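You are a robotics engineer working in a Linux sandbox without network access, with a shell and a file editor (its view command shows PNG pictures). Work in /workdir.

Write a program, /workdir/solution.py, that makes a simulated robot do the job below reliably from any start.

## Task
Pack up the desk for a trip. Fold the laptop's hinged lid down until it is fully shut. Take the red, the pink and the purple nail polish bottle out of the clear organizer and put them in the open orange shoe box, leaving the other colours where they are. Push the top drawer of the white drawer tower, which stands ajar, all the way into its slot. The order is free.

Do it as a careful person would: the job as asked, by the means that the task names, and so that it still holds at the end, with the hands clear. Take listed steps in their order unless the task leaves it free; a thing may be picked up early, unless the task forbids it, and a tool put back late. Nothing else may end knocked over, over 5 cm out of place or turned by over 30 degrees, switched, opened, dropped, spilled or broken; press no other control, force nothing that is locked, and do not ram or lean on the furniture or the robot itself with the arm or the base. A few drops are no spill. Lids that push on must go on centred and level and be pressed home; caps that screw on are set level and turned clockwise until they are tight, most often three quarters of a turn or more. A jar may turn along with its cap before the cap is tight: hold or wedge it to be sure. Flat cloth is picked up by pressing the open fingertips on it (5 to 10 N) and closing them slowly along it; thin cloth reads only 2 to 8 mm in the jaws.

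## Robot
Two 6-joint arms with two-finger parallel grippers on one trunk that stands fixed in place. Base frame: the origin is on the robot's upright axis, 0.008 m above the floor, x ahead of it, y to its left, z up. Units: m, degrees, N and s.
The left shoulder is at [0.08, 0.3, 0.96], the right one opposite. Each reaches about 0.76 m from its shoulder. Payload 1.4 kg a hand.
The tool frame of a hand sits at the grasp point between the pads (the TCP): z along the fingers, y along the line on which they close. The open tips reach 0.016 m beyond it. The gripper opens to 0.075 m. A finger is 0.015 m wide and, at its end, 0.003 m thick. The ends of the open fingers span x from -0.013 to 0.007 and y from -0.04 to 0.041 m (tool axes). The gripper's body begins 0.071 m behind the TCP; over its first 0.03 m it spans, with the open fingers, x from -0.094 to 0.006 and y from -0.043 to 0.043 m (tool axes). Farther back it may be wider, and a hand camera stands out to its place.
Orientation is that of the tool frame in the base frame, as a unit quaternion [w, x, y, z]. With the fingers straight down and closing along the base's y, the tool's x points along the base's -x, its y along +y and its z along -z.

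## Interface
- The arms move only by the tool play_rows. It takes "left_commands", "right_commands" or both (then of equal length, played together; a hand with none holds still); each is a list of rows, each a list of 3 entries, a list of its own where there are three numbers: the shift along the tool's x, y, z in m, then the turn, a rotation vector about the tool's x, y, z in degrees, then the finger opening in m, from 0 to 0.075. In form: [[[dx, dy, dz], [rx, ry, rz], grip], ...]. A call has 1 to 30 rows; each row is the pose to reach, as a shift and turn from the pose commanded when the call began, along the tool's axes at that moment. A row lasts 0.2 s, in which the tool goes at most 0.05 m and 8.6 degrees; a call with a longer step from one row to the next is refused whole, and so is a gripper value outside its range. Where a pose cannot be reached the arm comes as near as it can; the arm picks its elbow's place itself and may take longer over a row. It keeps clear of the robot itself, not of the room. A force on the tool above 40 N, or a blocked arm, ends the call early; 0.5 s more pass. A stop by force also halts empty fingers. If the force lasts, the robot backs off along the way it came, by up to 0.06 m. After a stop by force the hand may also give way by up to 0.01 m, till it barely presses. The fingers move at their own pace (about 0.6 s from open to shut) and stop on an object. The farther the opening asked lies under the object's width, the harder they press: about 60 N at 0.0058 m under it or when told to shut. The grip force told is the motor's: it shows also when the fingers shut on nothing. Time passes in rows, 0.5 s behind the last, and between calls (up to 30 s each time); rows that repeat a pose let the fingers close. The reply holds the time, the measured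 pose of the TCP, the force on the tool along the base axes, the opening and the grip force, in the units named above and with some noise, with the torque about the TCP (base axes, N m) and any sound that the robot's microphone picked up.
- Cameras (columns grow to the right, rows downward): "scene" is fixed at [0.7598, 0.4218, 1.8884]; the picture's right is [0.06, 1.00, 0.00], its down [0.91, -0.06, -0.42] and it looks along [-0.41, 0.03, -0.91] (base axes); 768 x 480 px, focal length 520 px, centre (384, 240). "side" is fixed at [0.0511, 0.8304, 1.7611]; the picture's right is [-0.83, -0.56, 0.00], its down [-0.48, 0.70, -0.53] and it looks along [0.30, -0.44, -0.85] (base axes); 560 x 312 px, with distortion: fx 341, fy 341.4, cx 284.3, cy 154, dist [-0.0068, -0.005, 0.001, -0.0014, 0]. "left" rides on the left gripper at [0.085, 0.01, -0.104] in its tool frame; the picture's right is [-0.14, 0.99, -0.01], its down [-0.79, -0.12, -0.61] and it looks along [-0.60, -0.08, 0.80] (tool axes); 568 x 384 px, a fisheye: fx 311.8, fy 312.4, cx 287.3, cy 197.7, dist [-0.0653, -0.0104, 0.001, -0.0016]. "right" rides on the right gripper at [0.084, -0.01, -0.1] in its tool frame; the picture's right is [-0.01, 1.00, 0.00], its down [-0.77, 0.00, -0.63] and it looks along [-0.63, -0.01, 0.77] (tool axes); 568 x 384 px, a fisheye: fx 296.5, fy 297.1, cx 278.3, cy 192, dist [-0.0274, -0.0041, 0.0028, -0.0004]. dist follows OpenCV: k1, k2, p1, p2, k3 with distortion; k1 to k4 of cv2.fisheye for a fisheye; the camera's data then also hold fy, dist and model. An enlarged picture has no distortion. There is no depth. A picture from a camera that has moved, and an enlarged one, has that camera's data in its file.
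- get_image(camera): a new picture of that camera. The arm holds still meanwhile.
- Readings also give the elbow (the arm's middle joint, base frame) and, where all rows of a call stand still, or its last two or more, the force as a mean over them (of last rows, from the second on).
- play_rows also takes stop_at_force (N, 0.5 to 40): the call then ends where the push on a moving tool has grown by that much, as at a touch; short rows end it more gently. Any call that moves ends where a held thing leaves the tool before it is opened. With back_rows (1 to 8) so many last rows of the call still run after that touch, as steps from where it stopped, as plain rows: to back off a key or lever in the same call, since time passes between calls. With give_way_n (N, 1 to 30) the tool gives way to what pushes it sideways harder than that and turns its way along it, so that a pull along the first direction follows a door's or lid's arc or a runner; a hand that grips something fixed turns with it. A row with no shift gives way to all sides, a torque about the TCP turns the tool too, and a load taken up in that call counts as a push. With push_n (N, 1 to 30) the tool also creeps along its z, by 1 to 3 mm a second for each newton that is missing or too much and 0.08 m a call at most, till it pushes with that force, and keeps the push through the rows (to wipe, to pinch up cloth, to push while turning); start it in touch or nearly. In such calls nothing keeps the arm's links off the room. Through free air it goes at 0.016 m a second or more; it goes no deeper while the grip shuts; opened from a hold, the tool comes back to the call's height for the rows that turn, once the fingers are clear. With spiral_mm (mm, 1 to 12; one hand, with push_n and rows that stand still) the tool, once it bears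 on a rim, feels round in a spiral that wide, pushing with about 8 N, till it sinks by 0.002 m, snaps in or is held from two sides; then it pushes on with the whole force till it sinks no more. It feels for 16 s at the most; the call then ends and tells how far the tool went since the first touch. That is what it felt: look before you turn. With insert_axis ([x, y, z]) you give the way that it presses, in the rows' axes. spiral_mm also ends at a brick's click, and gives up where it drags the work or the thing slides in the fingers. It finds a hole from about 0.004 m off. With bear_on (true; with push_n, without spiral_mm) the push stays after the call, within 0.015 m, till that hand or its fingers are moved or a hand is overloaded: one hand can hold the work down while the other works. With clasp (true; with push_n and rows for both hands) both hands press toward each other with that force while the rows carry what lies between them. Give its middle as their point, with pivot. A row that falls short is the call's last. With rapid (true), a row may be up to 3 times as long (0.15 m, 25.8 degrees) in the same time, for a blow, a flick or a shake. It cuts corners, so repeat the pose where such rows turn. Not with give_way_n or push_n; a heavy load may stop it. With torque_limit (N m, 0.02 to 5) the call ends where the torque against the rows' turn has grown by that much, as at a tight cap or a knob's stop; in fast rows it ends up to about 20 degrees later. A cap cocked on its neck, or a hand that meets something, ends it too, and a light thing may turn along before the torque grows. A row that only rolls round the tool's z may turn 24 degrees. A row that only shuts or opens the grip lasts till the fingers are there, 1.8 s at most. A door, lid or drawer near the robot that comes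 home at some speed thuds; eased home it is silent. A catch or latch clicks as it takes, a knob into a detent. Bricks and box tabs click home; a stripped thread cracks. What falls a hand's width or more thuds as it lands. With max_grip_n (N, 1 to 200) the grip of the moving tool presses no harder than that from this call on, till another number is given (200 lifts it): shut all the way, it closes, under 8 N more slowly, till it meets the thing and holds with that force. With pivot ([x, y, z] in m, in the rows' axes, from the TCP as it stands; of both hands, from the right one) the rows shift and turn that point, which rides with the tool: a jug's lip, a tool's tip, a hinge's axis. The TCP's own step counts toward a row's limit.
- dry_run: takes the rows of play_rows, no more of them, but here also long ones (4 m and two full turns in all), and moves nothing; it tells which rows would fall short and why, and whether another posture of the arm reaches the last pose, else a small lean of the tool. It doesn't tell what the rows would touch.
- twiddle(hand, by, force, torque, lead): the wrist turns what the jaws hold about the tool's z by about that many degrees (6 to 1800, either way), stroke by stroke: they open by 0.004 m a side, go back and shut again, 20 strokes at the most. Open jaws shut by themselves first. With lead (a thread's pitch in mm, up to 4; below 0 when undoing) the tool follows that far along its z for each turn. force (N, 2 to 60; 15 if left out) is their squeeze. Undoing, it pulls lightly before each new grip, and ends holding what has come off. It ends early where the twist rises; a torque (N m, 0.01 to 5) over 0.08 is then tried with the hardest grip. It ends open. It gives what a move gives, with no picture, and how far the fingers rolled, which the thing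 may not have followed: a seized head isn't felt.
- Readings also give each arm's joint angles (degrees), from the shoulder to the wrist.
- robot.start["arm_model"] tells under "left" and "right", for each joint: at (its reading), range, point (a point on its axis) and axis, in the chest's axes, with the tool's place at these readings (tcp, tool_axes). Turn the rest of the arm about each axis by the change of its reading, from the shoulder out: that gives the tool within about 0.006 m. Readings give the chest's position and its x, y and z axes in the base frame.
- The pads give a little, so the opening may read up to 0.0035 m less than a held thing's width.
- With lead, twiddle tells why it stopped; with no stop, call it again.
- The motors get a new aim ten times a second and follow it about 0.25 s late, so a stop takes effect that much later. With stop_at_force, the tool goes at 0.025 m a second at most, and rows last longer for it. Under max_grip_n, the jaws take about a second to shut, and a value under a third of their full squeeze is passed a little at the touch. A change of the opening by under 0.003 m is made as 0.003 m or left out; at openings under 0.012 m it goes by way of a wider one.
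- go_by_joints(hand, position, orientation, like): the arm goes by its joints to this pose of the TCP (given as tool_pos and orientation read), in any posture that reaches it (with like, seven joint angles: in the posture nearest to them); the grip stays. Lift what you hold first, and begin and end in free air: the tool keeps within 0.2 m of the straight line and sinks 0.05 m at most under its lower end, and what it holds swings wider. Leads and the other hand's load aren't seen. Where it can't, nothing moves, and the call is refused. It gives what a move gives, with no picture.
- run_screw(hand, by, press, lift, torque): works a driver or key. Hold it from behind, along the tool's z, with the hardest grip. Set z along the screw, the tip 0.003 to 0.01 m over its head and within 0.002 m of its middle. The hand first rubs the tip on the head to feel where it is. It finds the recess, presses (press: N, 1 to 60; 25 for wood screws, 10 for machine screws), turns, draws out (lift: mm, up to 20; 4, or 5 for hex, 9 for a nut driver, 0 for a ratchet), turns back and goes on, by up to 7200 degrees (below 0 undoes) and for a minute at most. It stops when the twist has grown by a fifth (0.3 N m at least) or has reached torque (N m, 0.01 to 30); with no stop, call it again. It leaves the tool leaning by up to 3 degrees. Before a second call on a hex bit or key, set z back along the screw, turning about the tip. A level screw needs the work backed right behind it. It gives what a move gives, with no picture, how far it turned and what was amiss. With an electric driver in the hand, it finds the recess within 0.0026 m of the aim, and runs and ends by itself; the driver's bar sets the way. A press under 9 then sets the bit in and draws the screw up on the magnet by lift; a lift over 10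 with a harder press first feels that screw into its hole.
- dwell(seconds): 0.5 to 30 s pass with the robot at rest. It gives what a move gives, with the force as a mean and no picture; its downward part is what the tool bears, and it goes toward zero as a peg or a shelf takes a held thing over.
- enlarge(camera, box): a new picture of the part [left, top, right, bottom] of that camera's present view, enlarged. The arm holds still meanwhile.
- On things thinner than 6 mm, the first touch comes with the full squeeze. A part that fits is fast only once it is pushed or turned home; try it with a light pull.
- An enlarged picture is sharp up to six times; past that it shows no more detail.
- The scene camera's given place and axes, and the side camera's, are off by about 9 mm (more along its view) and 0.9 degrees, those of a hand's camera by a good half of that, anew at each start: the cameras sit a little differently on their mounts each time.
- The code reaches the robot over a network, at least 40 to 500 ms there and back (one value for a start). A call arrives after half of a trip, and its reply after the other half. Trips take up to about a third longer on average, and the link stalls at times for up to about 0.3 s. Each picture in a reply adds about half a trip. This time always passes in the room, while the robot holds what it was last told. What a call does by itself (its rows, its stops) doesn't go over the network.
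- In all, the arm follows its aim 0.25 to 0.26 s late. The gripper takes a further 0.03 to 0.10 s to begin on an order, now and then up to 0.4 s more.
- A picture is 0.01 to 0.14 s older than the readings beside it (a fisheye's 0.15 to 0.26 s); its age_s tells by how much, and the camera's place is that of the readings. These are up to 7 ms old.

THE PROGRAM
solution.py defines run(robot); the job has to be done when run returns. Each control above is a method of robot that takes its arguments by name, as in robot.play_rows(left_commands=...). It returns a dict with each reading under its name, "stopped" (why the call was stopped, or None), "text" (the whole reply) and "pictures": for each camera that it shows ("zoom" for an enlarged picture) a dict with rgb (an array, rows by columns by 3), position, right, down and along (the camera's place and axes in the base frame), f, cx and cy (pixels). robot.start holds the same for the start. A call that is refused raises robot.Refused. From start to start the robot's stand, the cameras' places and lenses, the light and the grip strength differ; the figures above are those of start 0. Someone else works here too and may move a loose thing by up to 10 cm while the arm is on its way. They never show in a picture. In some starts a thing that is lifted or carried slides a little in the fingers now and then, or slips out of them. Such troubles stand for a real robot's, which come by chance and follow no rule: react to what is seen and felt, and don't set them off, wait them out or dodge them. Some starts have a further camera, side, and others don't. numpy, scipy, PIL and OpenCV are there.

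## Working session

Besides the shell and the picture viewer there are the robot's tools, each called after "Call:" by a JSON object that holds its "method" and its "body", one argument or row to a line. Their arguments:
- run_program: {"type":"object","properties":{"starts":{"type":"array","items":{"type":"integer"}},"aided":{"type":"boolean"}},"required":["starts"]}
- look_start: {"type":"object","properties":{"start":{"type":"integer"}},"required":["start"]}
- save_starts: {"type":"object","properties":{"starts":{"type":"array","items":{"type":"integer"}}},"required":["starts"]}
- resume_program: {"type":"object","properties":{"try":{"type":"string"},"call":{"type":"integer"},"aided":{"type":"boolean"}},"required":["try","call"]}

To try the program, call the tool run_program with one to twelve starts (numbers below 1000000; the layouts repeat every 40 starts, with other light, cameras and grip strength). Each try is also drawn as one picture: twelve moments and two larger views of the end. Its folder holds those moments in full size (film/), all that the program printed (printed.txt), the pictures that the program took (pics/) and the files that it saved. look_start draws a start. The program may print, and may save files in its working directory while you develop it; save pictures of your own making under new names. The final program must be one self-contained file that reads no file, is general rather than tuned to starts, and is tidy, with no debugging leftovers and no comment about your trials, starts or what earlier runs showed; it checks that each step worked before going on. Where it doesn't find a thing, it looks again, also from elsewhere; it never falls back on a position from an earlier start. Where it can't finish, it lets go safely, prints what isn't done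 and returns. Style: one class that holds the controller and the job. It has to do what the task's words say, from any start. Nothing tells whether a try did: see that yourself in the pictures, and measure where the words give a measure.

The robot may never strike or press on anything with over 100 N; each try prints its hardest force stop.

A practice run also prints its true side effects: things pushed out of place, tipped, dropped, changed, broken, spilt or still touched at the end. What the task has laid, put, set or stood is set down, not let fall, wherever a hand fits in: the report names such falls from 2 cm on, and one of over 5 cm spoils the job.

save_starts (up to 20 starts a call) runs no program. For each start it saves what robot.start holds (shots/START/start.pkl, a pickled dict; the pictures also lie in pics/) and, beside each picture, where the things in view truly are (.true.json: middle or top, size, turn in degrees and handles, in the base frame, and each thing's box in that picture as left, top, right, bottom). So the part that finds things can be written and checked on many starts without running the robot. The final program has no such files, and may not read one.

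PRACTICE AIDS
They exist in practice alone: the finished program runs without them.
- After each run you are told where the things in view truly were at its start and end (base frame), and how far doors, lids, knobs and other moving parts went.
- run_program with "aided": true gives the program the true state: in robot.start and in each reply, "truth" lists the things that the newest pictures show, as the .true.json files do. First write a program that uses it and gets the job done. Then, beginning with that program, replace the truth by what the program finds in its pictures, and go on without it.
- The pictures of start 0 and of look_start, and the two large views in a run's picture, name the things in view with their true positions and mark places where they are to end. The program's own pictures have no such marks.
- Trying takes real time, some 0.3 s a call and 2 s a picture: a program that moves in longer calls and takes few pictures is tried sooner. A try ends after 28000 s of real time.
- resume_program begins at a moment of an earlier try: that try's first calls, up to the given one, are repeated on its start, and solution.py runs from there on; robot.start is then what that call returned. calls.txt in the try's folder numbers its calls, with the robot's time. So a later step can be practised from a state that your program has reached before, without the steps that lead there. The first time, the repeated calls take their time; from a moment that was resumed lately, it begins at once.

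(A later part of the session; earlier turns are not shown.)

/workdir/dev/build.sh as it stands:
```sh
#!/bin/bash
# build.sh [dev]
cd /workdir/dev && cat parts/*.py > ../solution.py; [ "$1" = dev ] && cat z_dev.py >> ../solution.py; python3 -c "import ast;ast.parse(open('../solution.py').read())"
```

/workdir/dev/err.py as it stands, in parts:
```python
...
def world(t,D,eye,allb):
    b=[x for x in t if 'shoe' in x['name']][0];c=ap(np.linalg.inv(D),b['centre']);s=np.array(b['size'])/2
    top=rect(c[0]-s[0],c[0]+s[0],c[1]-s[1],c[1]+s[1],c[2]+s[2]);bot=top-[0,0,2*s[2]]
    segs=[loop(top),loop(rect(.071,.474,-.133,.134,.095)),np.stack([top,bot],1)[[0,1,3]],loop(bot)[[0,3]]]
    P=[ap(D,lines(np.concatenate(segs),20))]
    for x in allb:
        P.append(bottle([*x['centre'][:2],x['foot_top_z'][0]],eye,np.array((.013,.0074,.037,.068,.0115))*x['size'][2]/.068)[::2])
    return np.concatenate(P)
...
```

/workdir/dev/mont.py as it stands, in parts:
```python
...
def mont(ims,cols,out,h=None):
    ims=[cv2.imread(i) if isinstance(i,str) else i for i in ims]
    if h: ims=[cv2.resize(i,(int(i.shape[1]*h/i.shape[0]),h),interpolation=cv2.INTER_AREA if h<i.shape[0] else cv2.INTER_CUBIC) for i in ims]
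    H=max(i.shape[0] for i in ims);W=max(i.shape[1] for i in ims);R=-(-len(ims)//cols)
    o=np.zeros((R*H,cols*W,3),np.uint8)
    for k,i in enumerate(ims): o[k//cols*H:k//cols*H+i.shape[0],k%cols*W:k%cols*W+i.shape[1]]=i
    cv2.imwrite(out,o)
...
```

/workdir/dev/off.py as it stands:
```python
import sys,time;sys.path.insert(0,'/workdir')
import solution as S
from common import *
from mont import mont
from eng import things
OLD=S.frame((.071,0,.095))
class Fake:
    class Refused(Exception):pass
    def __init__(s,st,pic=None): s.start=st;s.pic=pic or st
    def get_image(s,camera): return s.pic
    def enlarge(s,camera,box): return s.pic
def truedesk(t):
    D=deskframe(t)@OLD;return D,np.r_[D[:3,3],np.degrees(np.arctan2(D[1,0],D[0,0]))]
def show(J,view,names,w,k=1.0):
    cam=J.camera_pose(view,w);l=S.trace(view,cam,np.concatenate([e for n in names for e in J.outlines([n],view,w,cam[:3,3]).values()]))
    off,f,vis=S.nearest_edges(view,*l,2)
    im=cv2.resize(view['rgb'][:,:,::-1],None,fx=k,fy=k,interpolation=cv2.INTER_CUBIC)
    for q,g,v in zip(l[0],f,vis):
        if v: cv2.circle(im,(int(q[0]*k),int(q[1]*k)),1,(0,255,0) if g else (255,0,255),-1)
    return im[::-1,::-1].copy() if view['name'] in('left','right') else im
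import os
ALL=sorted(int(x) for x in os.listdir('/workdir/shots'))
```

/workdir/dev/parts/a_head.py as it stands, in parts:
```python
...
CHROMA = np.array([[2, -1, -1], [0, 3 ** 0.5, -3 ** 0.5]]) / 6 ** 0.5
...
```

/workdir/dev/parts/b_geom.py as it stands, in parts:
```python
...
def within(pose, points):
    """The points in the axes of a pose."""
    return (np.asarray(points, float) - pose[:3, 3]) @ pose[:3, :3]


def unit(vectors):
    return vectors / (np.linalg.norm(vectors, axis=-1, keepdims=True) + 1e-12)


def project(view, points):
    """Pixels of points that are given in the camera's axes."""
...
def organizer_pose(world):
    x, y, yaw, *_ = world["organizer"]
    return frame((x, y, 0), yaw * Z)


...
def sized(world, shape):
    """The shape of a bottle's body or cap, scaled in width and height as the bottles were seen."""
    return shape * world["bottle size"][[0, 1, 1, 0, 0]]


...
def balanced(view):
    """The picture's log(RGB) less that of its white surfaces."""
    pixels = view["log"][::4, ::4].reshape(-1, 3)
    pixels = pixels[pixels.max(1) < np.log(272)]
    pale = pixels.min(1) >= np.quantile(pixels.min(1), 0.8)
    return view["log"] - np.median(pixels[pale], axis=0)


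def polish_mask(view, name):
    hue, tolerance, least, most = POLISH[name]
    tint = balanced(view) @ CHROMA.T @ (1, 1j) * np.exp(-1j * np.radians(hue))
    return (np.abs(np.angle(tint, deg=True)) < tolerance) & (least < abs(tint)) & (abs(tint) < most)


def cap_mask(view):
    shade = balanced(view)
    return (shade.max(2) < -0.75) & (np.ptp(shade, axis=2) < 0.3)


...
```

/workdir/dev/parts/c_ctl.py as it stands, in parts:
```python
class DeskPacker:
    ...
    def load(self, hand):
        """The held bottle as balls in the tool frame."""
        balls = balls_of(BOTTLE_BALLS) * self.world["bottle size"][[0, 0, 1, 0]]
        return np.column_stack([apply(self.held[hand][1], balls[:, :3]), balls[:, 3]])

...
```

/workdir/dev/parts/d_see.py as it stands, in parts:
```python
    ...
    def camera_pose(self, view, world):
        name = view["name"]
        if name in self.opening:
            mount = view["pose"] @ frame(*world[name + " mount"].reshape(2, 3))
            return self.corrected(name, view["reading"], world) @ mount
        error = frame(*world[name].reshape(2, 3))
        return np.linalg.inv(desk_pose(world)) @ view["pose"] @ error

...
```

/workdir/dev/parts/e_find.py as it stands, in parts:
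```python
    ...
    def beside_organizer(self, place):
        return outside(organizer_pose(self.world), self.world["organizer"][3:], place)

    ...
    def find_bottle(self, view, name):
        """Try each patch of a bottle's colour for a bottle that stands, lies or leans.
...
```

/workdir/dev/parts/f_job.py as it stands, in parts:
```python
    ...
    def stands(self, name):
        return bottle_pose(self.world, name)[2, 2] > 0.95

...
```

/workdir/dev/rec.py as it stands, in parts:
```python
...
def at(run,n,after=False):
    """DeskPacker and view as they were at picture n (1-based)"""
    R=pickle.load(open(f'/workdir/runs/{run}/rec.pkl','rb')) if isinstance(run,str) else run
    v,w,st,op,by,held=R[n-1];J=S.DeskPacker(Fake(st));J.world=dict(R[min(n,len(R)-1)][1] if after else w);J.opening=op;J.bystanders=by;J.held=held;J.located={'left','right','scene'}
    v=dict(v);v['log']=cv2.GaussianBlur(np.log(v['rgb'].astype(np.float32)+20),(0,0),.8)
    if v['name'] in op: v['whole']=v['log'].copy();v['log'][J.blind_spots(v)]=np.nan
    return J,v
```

Call:
{"method": "run_program", "body": {
  "starts": [27,28,29,30,32,33,34,35,36,37,38,39]
}}

```text
start 27: the program ran to its end; ended at 270 s after 163 calls; force stops 0; side effects: none; picture: runs/018_start27/film.png
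truly, at the start (base frame, m): laptop lid middle [0.248, 0.782, 0.88], turned to 83.4 degrees (shut 0.0, open 125.0); nail polish bottle middle [0.538, 0.406, 0.781], turned 105.0 degrees; shoe box middle [0.44, 0.561, 0.811], turned 49.0 degrees; nail polish bottle middle [0.573, 0.38, 0.781], turned -89.0 degrees; nail polish bottle middle [0.608, 0.356, 0.781], turned 89.0 degrees; top drawer tower drawer middle [0.57, 0.306, 0.632], slid to 0.05 (shut 0.0, open 0.274); nail polish bottle middle [0.567, 0.439, 0.781], turned -35.0 degrees; nail polish bottle middle [0.602, 0.415, 0.781], turned -35.0 degrees; nail polish bottle middle [0.642, 0.333, 0.781], turned -35.0 degrees; thread spool middle [0.461, 0.289, 0.617], turned -34.0 degrees; nail polish bottle middle [0.636, 0.392, 0.781], turned -35.0 degrees; thread spool middle [0.494, 0.255, 0.617], turned -54.0 degrees; make-up organizer middle [0.647, 0.399, 0.769], turned -35.0 degrees; nail polish bottle middle [0.674, 0.311, 0.781], turned -35.0 degrees; nail polish bottle middle [0.668, 0.37, 0.781], turned -35.0 degrees; thread spool middle [0.531, 0.228, 0.617], turned -53.0 degrees
truly, at the end (base frame, m): laptop lid middle [0.183, 0.707, 0.773], turned to -0.0 degrees (shut 0.0, open 125.0); nail polish bottle middle [0.429, 0.485, 0.791], turned 98.0 degrees; shoe box middle [0.44, 0.561, 0.811], turned 49.0 degrees; nail polish bottle middle [0.368, 0.539, 0.791], turned -89.0 degrees; nail polish bottle middle [0.377, 0.486, 0.791], turned 85.0 degrees; top drawer tower drawer middle [0.602, 0.344, 0.632], slid to -0.0 (shut 0.0, open 0.274); left wardrobe door middle [-0.054, -0.734, 1.133], turned to 0.0 degrees (shut 0.0, open 108.0)
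truly, parts that move: laptop lid turns from 0 (shut) to 125 (open) degrees: 83.4 at the start, -0 to 83.4 on the way, -0 at the end; top drawer tower drawer slides from 0 (shut) to 274 (open) mm: 50 at the start, -0 to 50 on the way, -0 at the end; left wardrobe door turns from 0 (shut) to 108 (open) degrees: 0 at the start, 0 to 0 on the way, 0 at the end; second drawer tower drawer slides from 0 (shut) to 274 (open) mm: 0 at the start, 0 to 0 on the way, 0 at the end; desk lamp switch slides from 0 (shut) to 2 (open) mm: -0 at the start, -0 to -0 on the way, -0 at the end
t 269.6 434 pics 28

start 28: the program ran to its end; ended at 263 s after 139 calls; force stops 0; side effects: none; picture: runs/018_start28/film.png
truly, at the start (base frame, m): laptop lid middle [0.309, 0.729, 0.894], turned to 83.7 degrees (shut 0.0, open 125.0); nail polish bottle middle [0.571, 0.342, 0.796], turned -96.0 degrees; shoe box middle [0.478, 0.49, 0.826], turned 44.0 degrees; nail polish bottle middle [0.6, 0.315, 0.796], turned -177.0 degrees; nail polish bottle middle [0.629, 0.291, 0.796], turned -137.0 degrees; top drawer tower drawer middle [0.582, 0.223, 0.646], slid to 0.05 (shut 0.0, open 0.274); laptop middle [0.237, 0.66, 0.775], turned -46.0 degrees; rent card middle [-0.051, 0.974, 0.768], turned 42.0 degrees
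truly, at the end (base frame, m): laptop lid middle [0.236, 0.66, 0.787], turned to -0.0 degrees (shut 0.0, open 125.0); nail polish bottle middle [0.571, 0.342, 0.796], turned -96.0 degrees; shoe box middle [0.478, 0.49, 0.826], turned 44.0 degrees; nail polish bottle middle [0.457, 0.413, 0.806], turned 175.0 degrees; nail polish bottle middle [0.403, 0.472, 0.806], turned -107.0 degrees; top drawer tower drawer middle [0.618, 0.258, 0.646], slid to -0.0 (shut 0.0, open 0.274); nail polish bottle middle [0.651, 0.257, 0.796], turned -49.0 degrees
truly, parts that move: laptop lid turns from 0 (shut) to 125 (open) degrees: 83.7 at the start, -0 to 83.7 on the way, -0 at the end; top drawer tower drawer slides from 0 (shut) to 274 (open) mm: 50 at the start, -0 to 50 on the way, -0 at the end; second drawer tower drawer slides from 0 (shut) to 274 (open) mm: 0 at the start, 0 to 0 on the way, 0 at the end; desk lamp switch slides from 0 (shut) to 2 (open) mm: -0 at the start, -0 to -0 on the way, -0 at the end
Could not put the red bottle in the box this time: the red bottle is not where it was expected
Could not put the red bottle in the box this time: the red bottle is not where it was expected
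Could not put the red bottle in the box this time: the red bottle is not where it was expected
Could not put the red bottle in the box this time: the red bottle is not where it was expected
Not done: put the red bottle in the box
t 262.2 425 pics 32

start 29: the program ran to its end; ended at 423 s after 250 calls; force stops 0; side effects: none; picture: runs/018_start29/film.png
truly, at the start (base frame, m): laptop lid middle [0.69, 0.385, 0.876], turned to 74.7 degrees (shut 0.0, open 125.0); nail polish bottle middle [0.65, -0.087, 0.779], turned -155.0 degrees; shoe box middle [0.683, 0.094, 0.806], turned 4.0 degrees; nail polish bottle middle [0.657, -0.13, 0.779], turned 124.0 degrees; nail polish bottle middle [0.663, -0.167, 0.779], turned -4.0 degrees; top drawer tower drawer middle [0.592, -0.178, 0.631], slid to 0.05 (shut 0.0, open 0.274); thread spool middle [0.514, -0.249, 0.614], turned -78.0 degrees; nail polish bottle middle [0.674, -0.241, 0.779], turned -81.0 degrees; thread spool middle [0.511, -0.205, 0.614], turned -99.0 degrees; nail polish bottle middle [0.668, -0.205, 0.779], turned -81.0 degrees; thread spool middle [0.559, -0.246, 0.614], turned -94.0 degrees; thread spool middle [0.503, -0.159, 0.614], turned -100.0 degrees; thread spool middle [0.556, -0.2, 0.614], turned -77.0 degrees; nail polish bottle middle [0.715, -0.236, 0.779], turned -81.0 degrees; thread spool middle [0.504, -0.112, 0.614], turned -79.0 degrees; thread spool middle [0.557, -0.152, 0.614], turned -88.0 degrees
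truly, at the end (base frame, m): laptop lid middle [0.607, 0.38, 0.772], turned to -0.0 degrees (shut 0.0, open 125.0); nail polish bottle middle [0.641, 0.051, 0.789], turned -162.0 degrees; shoe box middle [0.683, 0.094, 0.806], turned 4.0 degrees; nail polish bottle middle [0.634, 0.132, 0.789], turned 148.0 degrees; nail polish bottle middle [0.602, 0.087, 0.789], turned 20.0 degrees; top drawer tower drawer middle [0.642, -0.174, 0.631], slid to -0.0 (shut 0.0, open 0.274)
truly, parts that move: laptop lid turns from 0 (shut) to 125 (open) degrees: 74.7 at the start, -0 to 74.7 on the way, -0 at the end; top drawer tower drawer slides from 0 (shut) to 274 (open) mm: 50 at the start, -0 to 50 on the way, -0 at the end; desk lamp switch slides from 0 (shut) to 2 (open) mm: -0 at the start, -0 to -0 on the way, -0 at the end; laptop power button slides from 0 (shut) to 2 (open) mm: -0 at the start, -0 to -0 on the way, -0 at the end; second drawer tower drawer slides from 0 (shut) to 274 (open) mm: 0 at the start, 0 to 0 on the way, 0 at the end
t 422.4 603 pics 45

start 30: the program ran to its end; ended at 279 s after 148 calls; force stops 0; side effects: none; picture: runs/018_start30/film.png
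truly, at the start (base frame, m): laptop lid middle [0.248, 0.742, 0.884], turned to 70.6 degrees (shut 0.0, open 125.0); nail polish bottle middle [0.558, 0.385, 0.791], turned 152.0 degrees; shoe box middle [0.452, 0.535, 0.816], turned 48.0 degrees; nail polish bottle middle [0.59, 0.358, 0.791], turned 139.0 degrees; nail polish bottle middle [0.619, 0.336, 0.791], turned 71.0 degrees; top drawer tower drawer middle [0.577, 0.277, 0.642], slid to 0.05 (shut 0.0, open 0.274); nail polish bottle middle [0.589, 0.42, 0.791], turned -37.0 degrees; nail polish bottle middle [0.62, 0.397, 0.791], turned -37.0 degrees; thread spool middle [0.468, 0.263, 0.625], turned -35.0 degrees; nail polish bottle middle [0.649, 0.314, 0.791], turned -37.0 degrees; nail polish bottle middle [0.65, 0.374, 0.791], turned -37.0 degrees; thread spool middle [0.5, 0.229, 0.625], turned -56.0 degrees; thread spool middle [0.535, 0.337, 0.625], turned -63.0 degrees; nail polish bottle middle [0.677, 0.293, 0.791], turned -37.0 degrees; make-up organizer middle [0.661, 0.382, 0.778], turned -37.0 degrees; nail polish bottle middle [0.678, 0.353, 0.791], turned -37.0 degrees
truly, at the end (base frame, m): laptop lid middle [0.198, 0.686, 0.783], turned to -0.0 degrees (shut 0.0, open 125.0); nail polish bottle middle [0.449, 0.468, 0.801], turned 152.0 degrees; shoe box middle [0.452, 0.535, 0.816], turned 48.0 degrees; nail polish bottle middle [0.391, 0.529, 0.801], turned -168.0 degrees; nail polish bottle middle [0.4, 0.473, 0.801], turned 130.0 degrees; top drawer tower drawer middle [0.61, 0.315, 0.642], slid to -0.0 (shut 0.0, open 0.274)
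truly, parts that move: laptop lid turns from 0 (shut) to 125 (open) degrees: 70.6 at the start, -0 to 70.6 on the way, -0 at the end; top drawer tower drawer slides from 0 (shut) to 274 (open) mm: 50 at the start, -0 to 50 on the way, -0 at the end; desk lamp switch slides from 0 (shut) to 2 (open) mm: -0 at the start, -0 to -0 on the way, -0 at the end
t 277.8 430 pics 33

start 32: the program ran to its end; ended at 253 s after 156 calls; force stops 1, the hardest at 40 N; side effects: none; picture: runs/018_start32/film.png
truly, at the start (base frame, m): laptop lid middle [0.299, 0.765, 0.892], turned to 74.8 degrees (shut 0.0, open 125.0); nail polish bottle middle [0.598, 0.398, 0.799], turned -74.0 degrees; shoe box middle [0.496, 0.55, 0.824], turned 47.0 degrees; nail polish bottle middle [0.628, 0.368, 0.799], turned 77.0 degrees; nail polish bottle middle [0.653, 0.34, 0.799], turned -126.0 degrees; top drawer tower drawer middle [0.617, 0.291, 0.647], slid to 0.05 (shut 0.0, open 0.274); thread spool middle [0.509, 0.278, 0.63], turned -36.0 degrees; nail polish bottle middle [0.636, 0.43, 0.799], turned -49.0 degrees; nail polish bottle middle [0.679, 0.31, 0.799], turned -49.0 degrees; thread spool middle [0.54, 0.243, 0.63], turned -56.0 degrees; nail polish bottle middle [0.663, 0.399, 0.799], turned -49.0 degrees; nail polish bottle middle [0.69, 0.369, 0.799], turned -49.0 degrees; nail polish bottle middle [0.703, 0.283, 0.799], turned -49.0 degrees; thread spool middle [0.577, 0.215, 0.63], turned -55.0 degrees; thread spool middle [0.608, 0.323, 0.63], turned -29.0 degrees; nail polish bottle middle [0.714, 0.341, 0.799], turned -49.0 degrees
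truly, at the end (base frame, m): laptop lid middle [0.243, 0.704, 0.788], turned to -0.0 degrees (shut 0.0, open 125.0); nail polish bottle middle [0.494, 0.484, 0.81], turned -75.0 degrees; shoe box middle [0.496, 0.55, 0.824], turned 47.0 degrees; nail polish bottle middle [0.432, 0.545, 0.81], turned 101.0 degrees; nail polish bottle middle [0.437, 0.486, 0.81], turned -67.0 degrees; top drawer tower drawer middle [0.651, 0.328, 0.647], slid to -0.0 (shut 0.0, open 0.274); left wardrobe door middle [-0.037, -0.73, 1.148], turned to 0.0 degrees (shut 0.0, open 108.0)
truly, parts that move: laptop lid turns from 0 (shut) to 125 (open) degrees: 74.8 at the start, -0 to 74.8 on the way, -0 at the end; top drawer tower drawer slides from 0 (shut) to 274 (open) mm: 50 at the start, -0 to 50 on the way, -0 at the end; left wardrobe door turns from 0 (shut) to 108 (open) degrees: 0 at the start, 0 to 0 on the way, 0 at the end; second drawer tower drawer slides from 0 (shut) to 274 (open) mm: 0 at the start, 0 to 0 on the way, 0 at the end; desk lamp switch slides from 0 (shut) to 2 (open) mm: -0 at the start, -0 to -0 on the way, -0 at the end
t 253.2 409 pics 34

start 33: the program ran to its end; ended at 266 s after 149 calls; force stops 0; side effects: none; picture: runs/018_start33/film.png
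truly, at the start (base frame, m): laptop lid middle [0.32, 0.787, 0.877], turned to 67.3 degrees (shut 0.0, open 125.0); nail polish bottle middle [0.605, 0.427, 0.787], turned 131.0 degrees; shoe box middle [0.509, 0.567, 0.811], turned 43.0 degrees; nail polish bottle middle [0.632, 0.396, 0.787], turned 10.0 degrees; nail polish bottle middle [0.655, 0.351, 0.787], turned 127.0 degrees; top drawer tower drawer middle [0.609, 0.298, 0.636], slid to 0.05 (shut 0.0, open 0.274); thread spool middle [0.499, 0.294, 0.621], turned -41.0 degrees; thread spool middle [0.527, 0.257, 0.621], turned -61.0 degrees; nail polish bottle middle [0.639, 0.451, 0.787], turned -51.0 degrees; nail polish bottle middle [0.684, 0.323, 0.787], turned -51.0 degrees; nail polish bottle middle [0.667, 0.417, 0.787], turned -51.0 degrees; thread spool middle [0.562, 0.226, 0.621], turned -60.0 degrees; nail polish bottle middle [0.694, 0.383, 0.787], turned -51.0 degrees; nail polish bottle middle [0.709, 0.292, 0.787], turned -51.0 degrees; thread spool middle [0.6, 0.378, 0.621], turned -54.0 degrees; nail polish bottle middle [0.719, 0.351, 0.787], turned -51.0 degrees
truly, at the end (base frame, m): laptop lid middle [0.27, 0.741, 0.777], turned to -0.0 degrees (shut 0.0, open 125.0); nail polish bottle middle [0.508, 0.509, 0.797], turned 131.0 degrees; shoe box middle [0.509, 0.567, 0.811], turned 43.0 degrees; nail polish bottle middle [0.44, 0.56, 0.797], turned 33.0 degrees; nail polish bottle middle [0.448, 0.51, 0.797], turned 180.0 degrees; top drawer tower drawer middle [0.645, 0.332, 0.636], slid to -0.0 (shut 0.0, open 0.274)
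truly, parts that move: laptop lid turns from 0 (shut) to 125 (open) degrees: 67.3 at the start, -0 to 67.3 on the way, -0 at the end; top drawer tower drawer slides from 0 (shut) to 274 (open) mm: 50 at the start, -0 to 50 on the way, -0 at the end; desk lamp switch slides from 0 (shut) to 2 (open) mm: -0 at the start, -0 to -0 on the way, -0 at the end; second drawer tower drawer slides from 0 (shut) to 274 (open) mm: 0 at the start, 0 to 0 on the way, 0 at the end
t 265.3 424 pics 30

start 34: the program ran to its end; ended at 254 s after 145 calls; force stops 0; side effects: none; picture: runs/018_start34/film.png
truly, at the start (base frame, m): laptop lid middle [0.287, 0.791, 0.885], turned to 81.9 degrees (shut 0.0, open 125.0); nail polish bottle middle [0.561, 0.408, 0.787], turned 57.0 degrees; shoe box middle [0.46, 0.555, 0.82], turned 44.0 degrees; nail polish bottle middle [0.59, 0.376, 0.787], turned 54.0 degrees; nail polish bottle middle [0.617, 0.35, 0.787], turned -137.0 degrees; top drawer tower drawer middle [0.567, 0.289, 0.637], slid to 0.05 (shut 0.0, open 0.274); nail polish bottle middle [0.594, 0.436, 0.787], turned -44.0 degrees; thread spool middle [0.457, 0.282, 0.623], turned -39.0 degrees; nail polish bottle middle [0.644, 0.324, 0.787], turned -44.0 degrees; nail polish bottle middle [0.622, 0.408, 0.787], turned -44.0 degrees; thread spool middle [0.486, 0.246, 0.623], turned -60.0 degrees; nail polish bottle middle [0.65, 0.382, 0.787], turned -44.0 degrees; nail polish bottle middle [0.669, 0.299, 0.787], turned -44.0 degrees; thread spool middle [0.529, 0.352, 0.623], turned -67.0 degrees; thread spool middle [0.522, 0.216, 0.623], turned -58.0 degrees; nail polish bottle middle [0.675, 0.357, 0.787], turned -44.0 degrees
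truly, at the end (base frame, m): laptop lid middle [0.218, 0.724, 0.778], turned to -0.0 degrees (shut 0.0, open 125.0); nail polish bottle middle [0.44, 0.475, 0.797], turned 57.0 degrees; shoe box middle [0.46, 0.555, 0.82], turned 44.0 degrees; nail polish bottle middle [0.382, 0.536, 0.797], turned 62.0 degrees; nail polish bottle middle [0.389, 0.482, 0.797], turned -138.0 degrees; top drawer tower drawer middle [0.603, 0.324, 0.637], slid to -0.0 (shut 0.0, open 0.274)
truly, parts that move: laptop lid turns from 0 (shut) to 125 (open) degrees: 81.9 at the start, 0 to 81.9 on the way, -0 at the end; top drawer tower drawer slides from 0 (shut) to 274 (open) mm: 50 at the start, -0 to 50 on the way, -0 at the end; laptop power button slides from 0 (shut) to 2 (open) mm: -0 at the start, -0 to -0 on the way, -0 at the end; second drawer tower drawer slides from 0 (shut) to 274 (open) mm: 0 at the start, 0 to 0 on the way, 0 at the end; desk lamp switch slides from 0 (shut) to 2 (open) mm: -0 at the start, -0 to -0 on the way, -0 at the end
t 253.7 419 pics 27

start 35: the program ran to its end; ended at 241 s after 140 calls; force stops 0; side effects: none; picture: runs/018_start35/film.png
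truly, at the start (base frame, m): laptop lid middle [0.404, 0.742, 0.892], turned to 74.9 degrees (shut 0.0, open 125.0); nail polish bottle middle [0.652, 0.338, 0.794], turned 144.0 degrees; shoe box middle [0.575, 0.506, 0.822], turned 41.0 degrees; nail polish bottle middle [0.68, 0.305, 0.794], turned 169.0 degrees; nail polish bottle middle [0.715, 0.274, 0.794], turned 6.0 degrees; top drawer tower drawer middle [0.667, 0.235, 0.647], slid to 0.05 (shut 0.0, open 0.274); laptop middle [0.341, 0.687, 0.776], turned -49.0 degrees; rent card middle [0.069, 1.014, 0.769], turned 39.0 degrees
truly, at the end (base frame, m): laptop lid middle [0.341, 0.687, 0.788], turned to -0.0 degrees (shut 0.0, open 125.0); nail polish bottle middle [0.569, 0.448, 0.804], turned 128.0 degrees; shoe box middle [0.575, 0.506, 0.822], turned 41.0 degrees; nail polish bottle middle [0.521, 0.509, 0.804], turned -177.0 degrees; nail polish bottle middle [0.521, 0.46, 0.804], turned 36.0 degrees; top drawer tower drawer middle [0.705, 0.267, 0.647], slid to -0.0 (shut 0.0, open 0.274)
truly, parts that move: laptop lid turns from 0 (shut) to 125 (open) degrees: 74.9 at the start, -0 to 74.9 on the way, -0 at the end; top drawer tower drawer slides from 0 (shut) to 274 (open) mm: 50 at the start, 0 to 50 on the way, -0 at the end; desk lamp switch slides from 0 (shut) to 2 (open) mm: -0 at the start, -0 to -0 on the way, -0 at the end; second drawer tower drawer slides from 0 (shut) to 274 (open) mm: 0 at the start, 0 to 0 on the way, 0 at the end
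t 240.5 390 pics 27

start 36: the program ran to its end; ended at 254 s after 159 calls; force stops 0; side effects: none; picture: runs/018_start36/film.png
truly, at the start (base frame, m): laptop lid middle [0.306, 0.765, 0.878], turned to 74.7 degrees (shut 0.0, open 125.0); nail polish bottle middle [0.599, 0.41, 0.784], turned -53.0 degrees; shoe box middle [0.499, 0.546, 0.815], turned 46.0 degrees; nail polish bottle middle [0.629, 0.382, 0.784], turned -171.0 degrees; nail polish bottle middle [0.655, 0.354, 0.784], turned 49.0 degrees; top drawer tower drawer middle [0.616, 0.285, 0.633], slid to 0.05 (shut 0.0, open 0.274); thread spool middle [0.507, 0.274, 0.616], turned -37.0 degrees; nail polish bottle middle [0.634, 0.441, 0.784], turned -48.0 degrees; nail polish bottle middle [0.681, 0.325, 0.784], turned -48.0 degrees; nail polish bottle middle [0.662, 0.411, 0.784], turned -48.0 degrees; thread spool middle [0.537, 0.239, 0.616], turned -57.0 degrees; nail polish bottle middle [0.688, 0.381, 0.784], turned -48.0 degrees; thread spool middle [0.575, 0.346, 0.616], turned -64.0 degrees; nail polish bottle middle [0.706, 0.298, 0.784], turned -48.0 degrees; thread spool middle [0.574, 0.21, 0.616], turned -56.0 degrees; nail polish bottle middle [0.713, 0.354, 0.784], turned -48.0 degrees
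truly, at the end (base frame, m): laptop lid middle [0.249, 0.705, 0.774], turned to -0.0 degrees (shut 0.0, open 125.0); nail polish bottle middle [0.474, 0.46, 0.794], turned -52.0 degrees; shoe box middle [0.499, 0.547, 0.815], turned 46.0 degrees; nail polish bottle middle [0.423, 0.525, 0.794], turned -156.0 degrees; nail polish bottle middle [0.431, 0.473, 0.794], turned 71.0 degrees; top drawer tower drawer middle [0.65, 0.321, 0.633], slid to -0.0 (shut 0.0, open 0.274); left wardrobe door middle [-0.057, -0.723, 1.134], turned to 0.0 degrees (shut 0.0, open 108.0)
truly, parts that move: laptop lid turns from 0 (shut) to 125 (open) degrees: 74.7 at the start, -0 to 74.7 on the way, -0 at the end; top drawer tower drawer slides from 0 (shut) to 274 (open) mm: 50 at the start, -0 to 50 on the way, -0 at the end; left wardrobe door turns from 0 (shut) to 108 (open) degrees: 0 at the start, 0 to 0 on the way, 0 at the end; second drawer tower drawer slides from 0 (shut) to 274 (open) mm: 0 at the start, 0 to 0 on the way, 0 at the end
t 253.2 405 pics 28

start 37: the program ran to its end; ended at 240 s after 146 calls; force stops 0; side effects: none; picture: runs/018_start37/film.png
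truly, at the start (base frame, m): laptop lid middle [0.36, 0.806, 0.888], turned to 84.1 degrees (shut 0.0, open 125.0); nail polish bottle middle [0.609, 0.405, 0.788], turned -107.0 degrees; shoe box middle [0.522, 0.562, 0.82], turned 42.0 degrees; nail polish bottle middle [0.64, 0.38, 0.788], turned 85.0 degrees; nail polish bottle middle [0.671, 0.349, 0.788], turned -6.0 degrees; top drawer tower drawer middle [0.619, 0.293, 0.64], slid to 0.05 (shut 0.0, open 0.274); thread spool middle [0.509, 0.29, 0.624], turned -41.0 degrees; thread spool middle [0.538, 0.252, 0.624], turned -62.0 degrees; nail polish bottle middle [0.643, 0.441, 0.788], turned -48.0 degrees; nail polish bottle middle [0.673, 0.407, 0.788], turned -48.0 degrees; nail polish bottle middle [0.696, 0.314, 0.788], turned -48.0 degrees; thread spool middle [0.572, 0.221, 0.624], turned -60.0 degrees; nail polish bottle middle [0.702, 0.374, 0.788], turned -48.0 degrees; nail polish bottle middle [0.724, 0.284, 0.788], turned -48.0 degrees; make-up organizer middle [0.714, 0.379, 0.776], turned -48.0 degrees; thread spool middle [0.602, 0.188, 0.624], turned -40.0 degrees
truly, at the end (base frame, m): laptop lid middle [0.285, 0.739, 0.781], turned to -0.0 degrees (shut 0.0, open 125.0); nail polish bottle middle [0.511, 0.496, 0.798], turned -123.0 degrees; shoe box middle [0.522, 0.562, 0.82], turned 42.0 degrees; nail polish bottle middle [0.448, 0.547, 0.798], turned 92.0 degrees; nail polish bottle middle [0.488, 0.476, 0.798], turned 1.0 degrees; top drawer tower drawer middle [0.656, 0.326, 0.64], slid to -0.0 (shut 0.0, open 0.274); left wardrobe door middle [-0.129, -0.662, 1.141], turned to 0.0 degrees (shut 0.0, open 108.0)
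truly, parts that move: laptop lid turns from 0 (shut) to 125 (open) degrees: 84.1 at the start, -0 to 84.1 on the way, -0 at the end; top drawer tower drawer slides from 0 (shut) to 274 (open) mm: 50 at the start, -0 to 50 on the way, -0 at the end; left wardrobe door turns from 0 (shut) to 108 (open) degrees: 0 at the start, 0 to 0 on the way, 0 at the end; desk lamp switch slides from 0 (shut) to 2 (open) mm: -0 at the start, -0 to -0 on the way, -0 at the end; laptop power button slides from 0 (shut) to 2 (open) mm: -0 at the start, -0 to -0 on the way, -0 at the end; second drawer tower drawer slides from 0 (shut) to 274 (open) mm: 0 at the start, 0 to 0 on the way, 0 at the end
t 239.5 382 pics 28

start 38: the program ran to its end; ended at 252 s after 154 calls; force stops 0; side effects: none; picture: runs/018_start38/film.png
truly, at the start (base frame, m): laptop lid middle [0.306, 0.797, 0.893], turned to 81.7 degrees (shut 0.0, open 125.0); nail polish bottle middle [0.589, 0.43, 0.793], turned -168.0 degrees; shoe box middle [0.479, 0.561, 0.824], turned 44.0 degrees; nail polish bottle middle [0.604, 0.39, 0.793], turned -149.0 degrees; nail polish bottle middle [0.635, 0.362, 0.793], turned 115.0 degrees; top drawer tower drawer middle [0.584, 0.295, 0.645], slid to 0.05 (shut 0.0, open 0.274); thread spool middle [0.475, 0.288, 0.63], turned -39.0 degrees; nail polish bottle middle [0.656, 0.327, 0.793], turned -53.0 degrees; thread spool middle [0.504, 0.252, 0.63], turned -60.0 degrees; nail polish bottle middle [0.621, 0.453, 0.793], turned -53.0 degrees; nail polish bottle middle [0.646, 0.419, 0.793], turned -53.0 degrees; nail polish bottle middle [0.679, 0.296, 0.793], turned -53.0 degrees; thread spool middle [0.539, 0.221, 0.63], turned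 -59.0 degrees; nail polish bottle middle [0.671, 0.386, 0.793], turned -53.0 degrees; thread spool middle [0.577, 0.327, 0.63], turned -32.0 degrees; nail polish bottle middle [0.694, 0.355, 0.793], turned -53.0 degrees
truly, at the end (base frame, m): laptop lid middle [0.237, 0.73, 0.786], turned to -0.0 degrees (shut 0.0, open 125.0); nail polish bottle middle [0.461, 0.487, 0.803], turned -167.0 degrees; shoe box middle [0.479, 0.561, 0.824], turned 44.0 degrees; nail polish bottle middle [0.406, 0.545, 0.803], turned -142.0 degrees; nail polish bottle middle [0.435, 0.46, 0.803], turned 129.0 degrees; top drawer tower drawer middle [0.62, 0.329, 0.645], slid to -0.0 (shut 0.0, open 0.274)
truly, parts that move: laptop lid turns from 0 (shut) to 125 (open) degrees: 81.7 at the start, -0 to 81.7 on the way, -0 at the end; top drawer tower drawer slides from 0 (shut) to 274 (open) mm: 50 at the start, -0 to 50 on the way, -0 at the end; laptop power button slides from 0 (shut) to 2 (open) mm: -0 at the start, -0 to -0 on the way, -0 at the end; desk lamp switch slides from 0 (shut) to 2 (open) mm: -0 at the start, -0 to -0 on the way, -0 at the end; second drawer tower drawer slides from 0 (shut) to 274 (open) mm: 0 at the start, 0 to 0 on the way, 0 at the end
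t 251.4 395 pics 28

start 39: the program ran to its end; ended at 280 s after 163 calls; force stops 0; side effects: none; picture: runs/018_start39/film.png
truly, at the start (base frame, m): laptop lid middle [0.414, 0.721, 0.876], turned to 71.9 degrees (shut 0.0, open 125.0); nail polish bottle middle [0.665, 0.306, 0.78], turned 166.0 degrees; shoe box middle [0.586, 0.486, 0.815], turned 40.0 degrees; nail polish bottle middle [0.695, 0.275, 0.78], turned 65.0 degrees; nail polish bottle middle [0.718, 0.247, 0.78], turned 95.0 degrees; top drawer tower drawer middle [0.674, 0.214, 0.633], slid to 0.05 (shut 0.0, open 0.274); laptop middle [0.355, 0.671, 0.761], turned -50.0 degrees; rent card middle [0.088, 1.001, 0.755], turned 38.0 degrees
truly, at the end (base frame, m): laptop lid middle [0.355, 0.671, 0.774], turned to -0.0 degrees (shut 0.0, open 125.0); nail polish bottle middle [0.556, 0.405, 0.79], turned 173.0 degrees; shoe box middle [0.586, 0.486, 0.815], turned 40.0 degrees; nail polish bottle middle [0.501, 0.47, 0.79], turned 81.0 degrees; nail polish bottle middle [0.528, 0.438, 0.79], turned 133.0 degrees; top drawer tower drawer middle [0.712, 0.246, 0.633], slid to -0.0 (shut 0.0, open 0.274)
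truly, parts that move: laptop lid turns from 0 (shut) to 125 (open) degrees: 71.9 at the start, 0 to 71.9 on the way, -0 at the end; top drawer tower drawer slides from 0 (shut) to 274 (open) mm: 50 at the start, -0 to 50 on the way, -0 at the end; second drawer tower drawer slides from 0 (shut) to 274 (open) mm: 0 at the start, 0 to 0 on the way, 0 at the end; desk lamp switch slides from 0 (shut) to 2 (open) mm: -0 at the start, -0 to -0 on the way, -0 at the end
Could not put the purple bottle in the box this time: the left camera does not show what was expected
t 280.0 457 pics 35
```

```bash
cd /workdir && dev/lg runs/018_start28/log.txt | grep -E "find_bottle|pic |> |!!" | cut -c1-150 | head -90
```

```text
 .0 > withdraw
 12.5 > survey
 12.5 pic 1 scene 
 12.5 pic 2 scene [163, 0, 505, 339]
 12.5 < find_bottle red ((.8251350491857269), ([.175, .093, .004,  ,  , ])) .2s
 12.5 < find_bottle pink ((.8272626962408316), ([.178, .053, .004,  ,  , ])) .2s
 12.5 < find_bottle purple ((.7931903410485377), ([.182, .016, .004,  ,  , ])) .2s
 12.5 > shut_laptop
 21.2 pic 3 left 
 29.7 pic 4 left 
 29.7 pic 5 scene 
 34.6 > push_home left
 71.4 pic 6 left 
 71.4 > shut_drawer
 81.6 pic 7 left 
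 91.4 > push_home left
 115.6 pic 8 left 
 121.6 pic 9 left 
 121.6 < find_bottle red ((.28995273714507674), ([.184, .088, .004,  ,  , ])) 1.8s
 121.6 > withdraw
 127.9 > survey
 127.9 pic 10 scene 
 127.9 pic 11 scene [163, 0, 505, 339]
 127.9 < find_bottle red ((.8209297965826242), ([.175, .093, .004,  ,  , ])) .5s
 127.9 < find_bottle pink ((.8240371994296355), ([.178, .053, .004,  ,  , ])) .5s
 127.9 < find_bottle purple ((.7960458485632004), ([.182, .016, .004,  ,  , ])) .5s
 134.6 pic 12 left 
 134.6 < find_bottle pink ((.7468700287288574), ([.178, .051, .004,  ,  , ])) 1.4s
 134.6 > take_bottle left pink
 144.2 pic 13 left 
 147.9 pic 14 left 
 161.1 pic 15 left 
 161.1 > put_bottle left
 166.3 pic 16 left 
 180.6 pic 17 left 
 180.6 < find_bottle pink ((.7868291605560572), ([.14 , .223, .014,  ,  , ])) .4s
 185.5 pic 18 left 
 185.5 < find_bottle purple ((.8347487521475786), ([.184, .015, .004,  ,  , ])) .2s
 185.5 > take_bottle left purple
 193.4 pic 19 left 
 198.1 pic 20 left 
 206.6 pic 21 left 
 206.6 > put_bottle left
 213.0 pic 22 left 
 227.7 pic 23 left 
 227.7 < find_bottle purple ((.9062308222439085), ([.143, .303, .014,  ,  , ])) .2s
 232.8 pic 24 left 
 232.8 < find_bottle red ((.2990659985733171), ([.182, .091, .004,  ,  , ])) 1.7s
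 232.8 > withdraw
 238.9 > survey
 238.9 pic 25 scene 
 238.9 pic 26 scene [163, 0, 505, 340]
 238.9 < find_bottle red ((.7716744162161412), ([.176, .093, .004,  ,  , ])) .2s
 244.8 pic 27 left 
 244.8 < find_bottle red ((.27081131160539096), ([.186, .091, .004,  ,  , ])) 1.6s
 244.8 > withdraw
 250.8 > survey
 250.8 pic 28 scene 
 250.8 pic 29 scene [163, 0, 505, 340]
 250.8 < find_bottle red ((.7723263721970485), ([.176, .093, .004,  ,  , ])) .2s
 256.7 pic 30 left 
 256.7 < find_bottle red ((.29176720163156417), ([.186, .087, .004,  ,  , ])) 1.1s
 256.7 > withdraw
 262.2 > survey
 262.2 pic 31 scene 
 262.2 pic 32 scene [163, 0, 505, 339]
 262.2 < find_bottle red ((.8193411546540293), ([.175, .093, .004,  ,  , ])) .2s
 262.2 > withdraw
```

```bash
cd /workdir && cat dev/rec.py dev/mont.py; cat dev/t10.py; ls runs/018_start28 | head -50 | tr '\n' ' '
```

```text
from off import *
np.set_printoptions(precision=3,suppress=True,linewidth=200)
def at(run,n,after=False):
    """DeskPacker and view as they were at picture n (1-based)"""
    R=pickle.load(open(f'/workdir/runs/{run}/rec.pkl','rb')) if isinstance(run,str) else run
    v,w,st,op,by,held=R[n-1];J=S.DeskPacker(Fake(st));J.world=dict(R[min(n,len(R)-1)][1] if after else w);J.opening=op;J.bystanders=by;J.held=held;J.located={'left','right','scene'}
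    v=dict(v);v['log']=cv2.GaussianBlur(np.log(v['rgb'].astype(np.float32)+20),(0,0),.8)
    if v['name'] in op: v['whole']=v['log'].copy();v['log'][J.blind_spots(v)]=np.nan
    return J,v
import sys,cv2,numpy as np
def mont(ims,cols,out,h=None):
    ims=[cv2.imread(i) if isinstance(i,str) else i for i in ims]
    if h: ims=[cv2.resize(i,(int(i.shape[1]*h/i.shape[0]),h),interpolation=cv2.INTER_AREA if h<i.shape[0] else cv2.INTER_CUBIC) for i in ims]
    H=max(i.shape[0] for i in ims);W=max(i.shape[1] for i in ims);R=-(-len(ims)//cols)
    o=np.zeros((R*H,cols*W,3),np.uint8)
    for k,i in enumerate(ims): o[k//cols*H:k//cols*H+i.shape[0],k%cols*W:k%cols*W+i.shape[1]]=i
    cv2.imwrite(out,o)
if __name__=='__main__':
    mont(sys.argv[3:],int(sys.argv[1]),'/workdir/dev/m.png',int(sys.argv[2]) or None)
from rec import *
for run,n,c in (('017_start16',8,'red'),('017_start25',18,'pink'),('017_start26',22,'purple'),('013_start14',21,'purple')):
    J0,_=at(run,n);J,v=at(run,n,True);J.world[c]=J0.world[c];print(v['name'],J.world[c],J.find_bottle(v,c));print('   ',J.plan_transfer(c))
calls.txt film film.png log.txt pics printed.txt rec.pkl solution.py v001.jpg v002.jpg v003.jpg v004.jpg v005.jpg v006.jpg v007.jpg v008.jpg v009.jpg v010.jpg v011.jpg v012.jpg v013.jpg v014.jpg v015.jpg v016.jpg v017.jpg v018.jpg v019.jpg v020.jpg v021.jpg v022.jpg v023.jpg v024.jpg v025.jpg v026.jpg v027.jpg v028.jpg v029.jpg v030.jpg v031.jpg v032.jpg 
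```

```bash
cd /workdir/dev && ./build.sh && cat off.py && cat > t10.py <<'E'
from rec import *
from mont import mont
ims=[]
for run,n,c in (('018_start28',9,'red'),('018_start28',24,'red'),('017_start16',8,'red')):
    J0,_=at(run,n);J,v=at(run,n,True);J.world[c]=J0.world[c]
    px=S.project(v,S.within(J.camera_pose(v,J.world),J.world[c][:3]+.03*S.Z)).astype(int)
    sl=np.s_[max(px[1]-70,0):px[1]+70,max(px[0]-90,0):px[0]+90]
    m=np.dstack([S.cap_mask(v),S.polish_mask(v,'pink'),S.polish_mask(v,c)]).astype(np.uint8)*255
    tint=S.balanced(v)@S.CHROMA.T@(1,1j)
    h=np.nan_to_num(np.angle(tint,deg=True)); hm=cv2.applyColorMap(np.clip((h+30)*255/80,0,255).astype(np.uint8),cv2.COLORMAP_JET)*(np.abs(tint)>.25)[...,None]
    ims+=[v['rgb'][sl][::-1,::-1,::-1].copy(),m[sl][::-1,::-1].copy(),hm[sl][::-1,::-1].astype(np.uint8).copy()]
    print(J.find_bottle(v,c))
    for d in (0,.045):
        p=S.project(v,S.within(J.camera_pose(v,J.world),J.world[c][:3]+(d-.012,0,.025))).astype(int)
        print(d,h[p[1]-2:p[1]+3,p[0]-2:p[0]+3].mean(),np.abs(tint)[p[1],p[0]],v['rgb'][p[1],p[0]])
mont(ims,3,'m.png',300)
E
python3 t10.py
```

```text
import sys,time;sys.path.insert(0,'/workdir')
import solution as S
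from common import *
from mont import mont
from eng import things
OLD=S.frame((.071,0,.095))
class Fake:
    class Refused(Exception):pass
    def __init__(s,st,pic=None): s.start=st;s.pic=pic or st
    def get_image(s,camera): return s.pic
    def enlarge(s,camera,box): return s.pic
def truedesk(t):
    D=deskframe(t)@OLD;return D,np.r_[D[:3,3],np.degrees(np.arctan2(D[1,0],D[0,0]))]
def show(J,view,names,w,k=1.0):
    cam=J.camera_pose(view,w);l=S.trace(view,cam,np.concatenate([e for n in names for e in J.outlines([n],view,w,cam[:3,3]).values()]))
    off,f,vis=S.nearest_edges(view,*l,2)
    im=cv2.resize(view['rgb'][:,:,::-1],None,fx=k,fy=k,interpolation=cv2.INTER_CUBIC)
    for q,g,v in zip(l[0],f,vis):
        if v: cv2.circle(im,(int(q[0]*k),int(q[1]*k)),1,(0,255,0) if g else (255,0,255),-1)
    return im[::-1,::-1].copy() if view['name'] in('left','right') else im
import os
ALL=sorted(int(x) for x in os.listdir('/workdir/shots'))
(np.float64(0.28995273714507674), array([0.184, 0.088, 0.004, 0.   , 0.   , 0.   ]))
0 -12.33193067183006 0.23844095021228384 [106  74  69]
0.045 17.838475368104856 0.5304281836576702 [106  58  35]
(np.float64(0.2990659985733171), array([0.182, 0.091, 0.004, 0.   , 0.   , 0.   ]))
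0 -13.42544760295154 0.24321101737550346 [109  76  70]
0.045 12.510943791704975 0.4118965245110535 [92 54 35]
(np.float64(0.41260149613499086), array([0.191, 0.087, 0.004, 0.   , 0.   , 0.   ]))
0 -2.721469128224334 0.2670093616082798 [83 52 49]
0.045 -35.613510689890056 0.03009362774720194 [29 26 24]
```

View /workdir/dev/m.png

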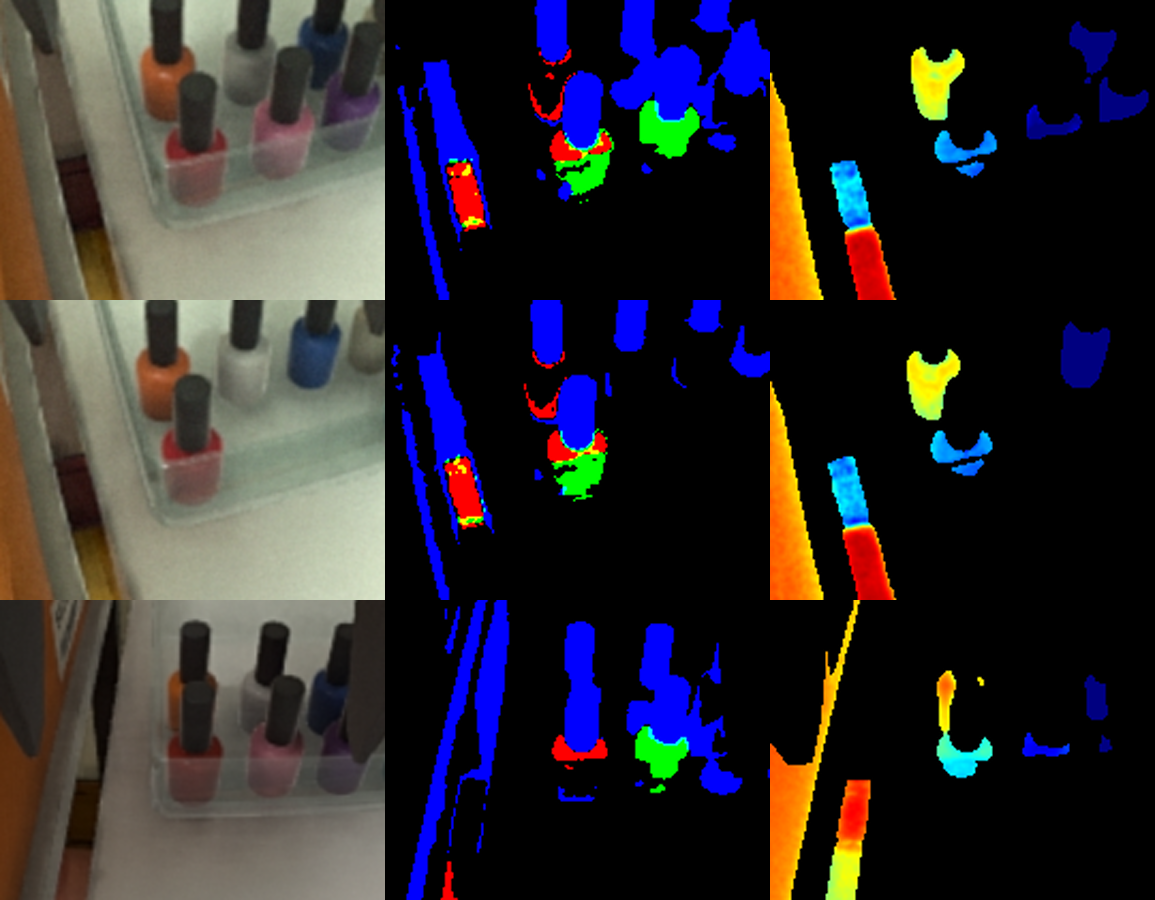

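```bash
cd /workdir/dev && ls -d ../runs/*/rec.pkl | wc -l && cat > t12.py <<'E'
from rec import *
import glob
rows=[]
for f in sorted(glob.glob('/workdir/runs/01[1378]_*/rec.pkl')):
    run=f.split('/')[-2];R=pickle.load(open(f,'rb'))
    for r in R:
        if len(r[1]['bottle size'])==1: r[1]['bottle size']=r[1]['bottle size'].repeat(2)
    for n in range(2,len(R)):
        v,w,st,op,by,held=R[n-1]
        if v['name'] in op and (op[v['name']]<.07): continue
        if v['name'] in('scene','side') and v['rgb'].shape[:2] in((480,768),(312,560)): continue
        J,v=at(R,n,True);w=J.world
        if 'organizer' not in w: continue
        cam=J.camera_pose(v,w);eye=cam[:3,3];tint=S.balanced(v)@S.CHROMA.T@(1,1j)
        for c in S.POLISH:
            if c not in w or J.beside_organizer(w[c][:3])>0 or not J.stands(c): continue
            if v['name'] in op and (np.linalg.norm((eye-w[c][:3])[:2])>.26): continue
            p=w[c][:3];d=S.unit((eye-p)*(1,1,0));s=np.cross(S.Z,d)
            pts=np.array([p+z*S.Z+r*(np.cos(a)*d+np.sin(a)*s) for a in np.linspace(-.7,.7,7) for z,r in [(z,.013) for z in np.arange(.008,.033,.002)]+[(.036,.011),(.035,.012)]])
            op_=S.organizer_pose(w);e=S.within(op_,eye);q=S.within(op_,pts);a=q+(.05-q[:,2:])/(e-q)[:,2:]*(e-q)
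            o=(np.abs(a[:,:2])-w['organizer'][3:]/2).max(1)
            px=S.project(v,S.within(cam,pts)).astype(int)
            if px.min()<0 or px[:,0].max()>=tint.shape[1] or px[:,1].max()>=tint.shape[0]: continue
            t=tint[px[:,1],px[:,0]]
            if np.isnan(t).any(): continue
            m=lambda t:(np.median(t.real)+1j*np.median(t.imag)) if len(t)>5 else np.nan
            rows.append((run,n,v['name'],c,m(t[o<-.003]),m(t[o>.003]),m(t[np.argsort(-abs(t))[:15]]),(o>0).mean()))
pickle.dump(rows,open('t12.pkl','wb'))
for cam in (('left','right'),('scene',),('side',)):
  for c in S.POLISH:
    for k,l in((4,'open'),(5,'veil'),(6,'top')):
        t=np.array([r[k] for r in rows if r[2] in cam and r[3]==c]);t=t[~np.isnan(t)]
        if len(t): print(cam[0],c,l,len(t),'hue',np.percentile(np.angle(t,deg=True),[0,5,50,95,100]).round(),'sat',np.percentile(abs(t),[0,5,50,95,100]).round(2))
  print(np.percentile([r[7] for r in rows if r[2] in cam] or [0],[0,50,100]))
E
python3 t12.py
```

```text
56
left red open 23 hue [-15. -13.  -4.   5.   6.] sat [0.1  0.13 0.45 0.64 0.71]
left red veil 35 hue [-16. -11.  -2.   3.   5.] sat [0.21 0.23 0.28 0.36 0.38]
left red top 39 hue [-15. -11.  -2.   6.   7.] sat [0.34 0.35 0.51 0.79 0.82]
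left pink open 42 hue [-39. -35. -24. -16. -11.] sat [0.14 0.17 0.28 0.32 0.34]
left pink veil 64 hue [-42. -35. -23. -13. -11.] sat [0.11 0.12 0.17 0.23 0.24]
left pink top 68 hue [-38. -35. -24. -16. -11.] sat [0.16 0.2  0.27 0.33 0.37]
left purple open 60 hue [-103. -100.  -86.  -77.  -76.] sat [0.1  0.13 0.28 0.36 0.38]
left purple veil 85 hue [-112. -110.  -98.  -91.  -65.] sat [0.08 0.1  0.13 0.19 0.22]
left purple top 91 hue [-102.  -99.  -84.  -77.  -73.] sat [0.16 0.17 0.3  0.38 0.41]
[0.   0.79 1.  ]
[0. 0. 0.]
[0. 0. 0.]
```

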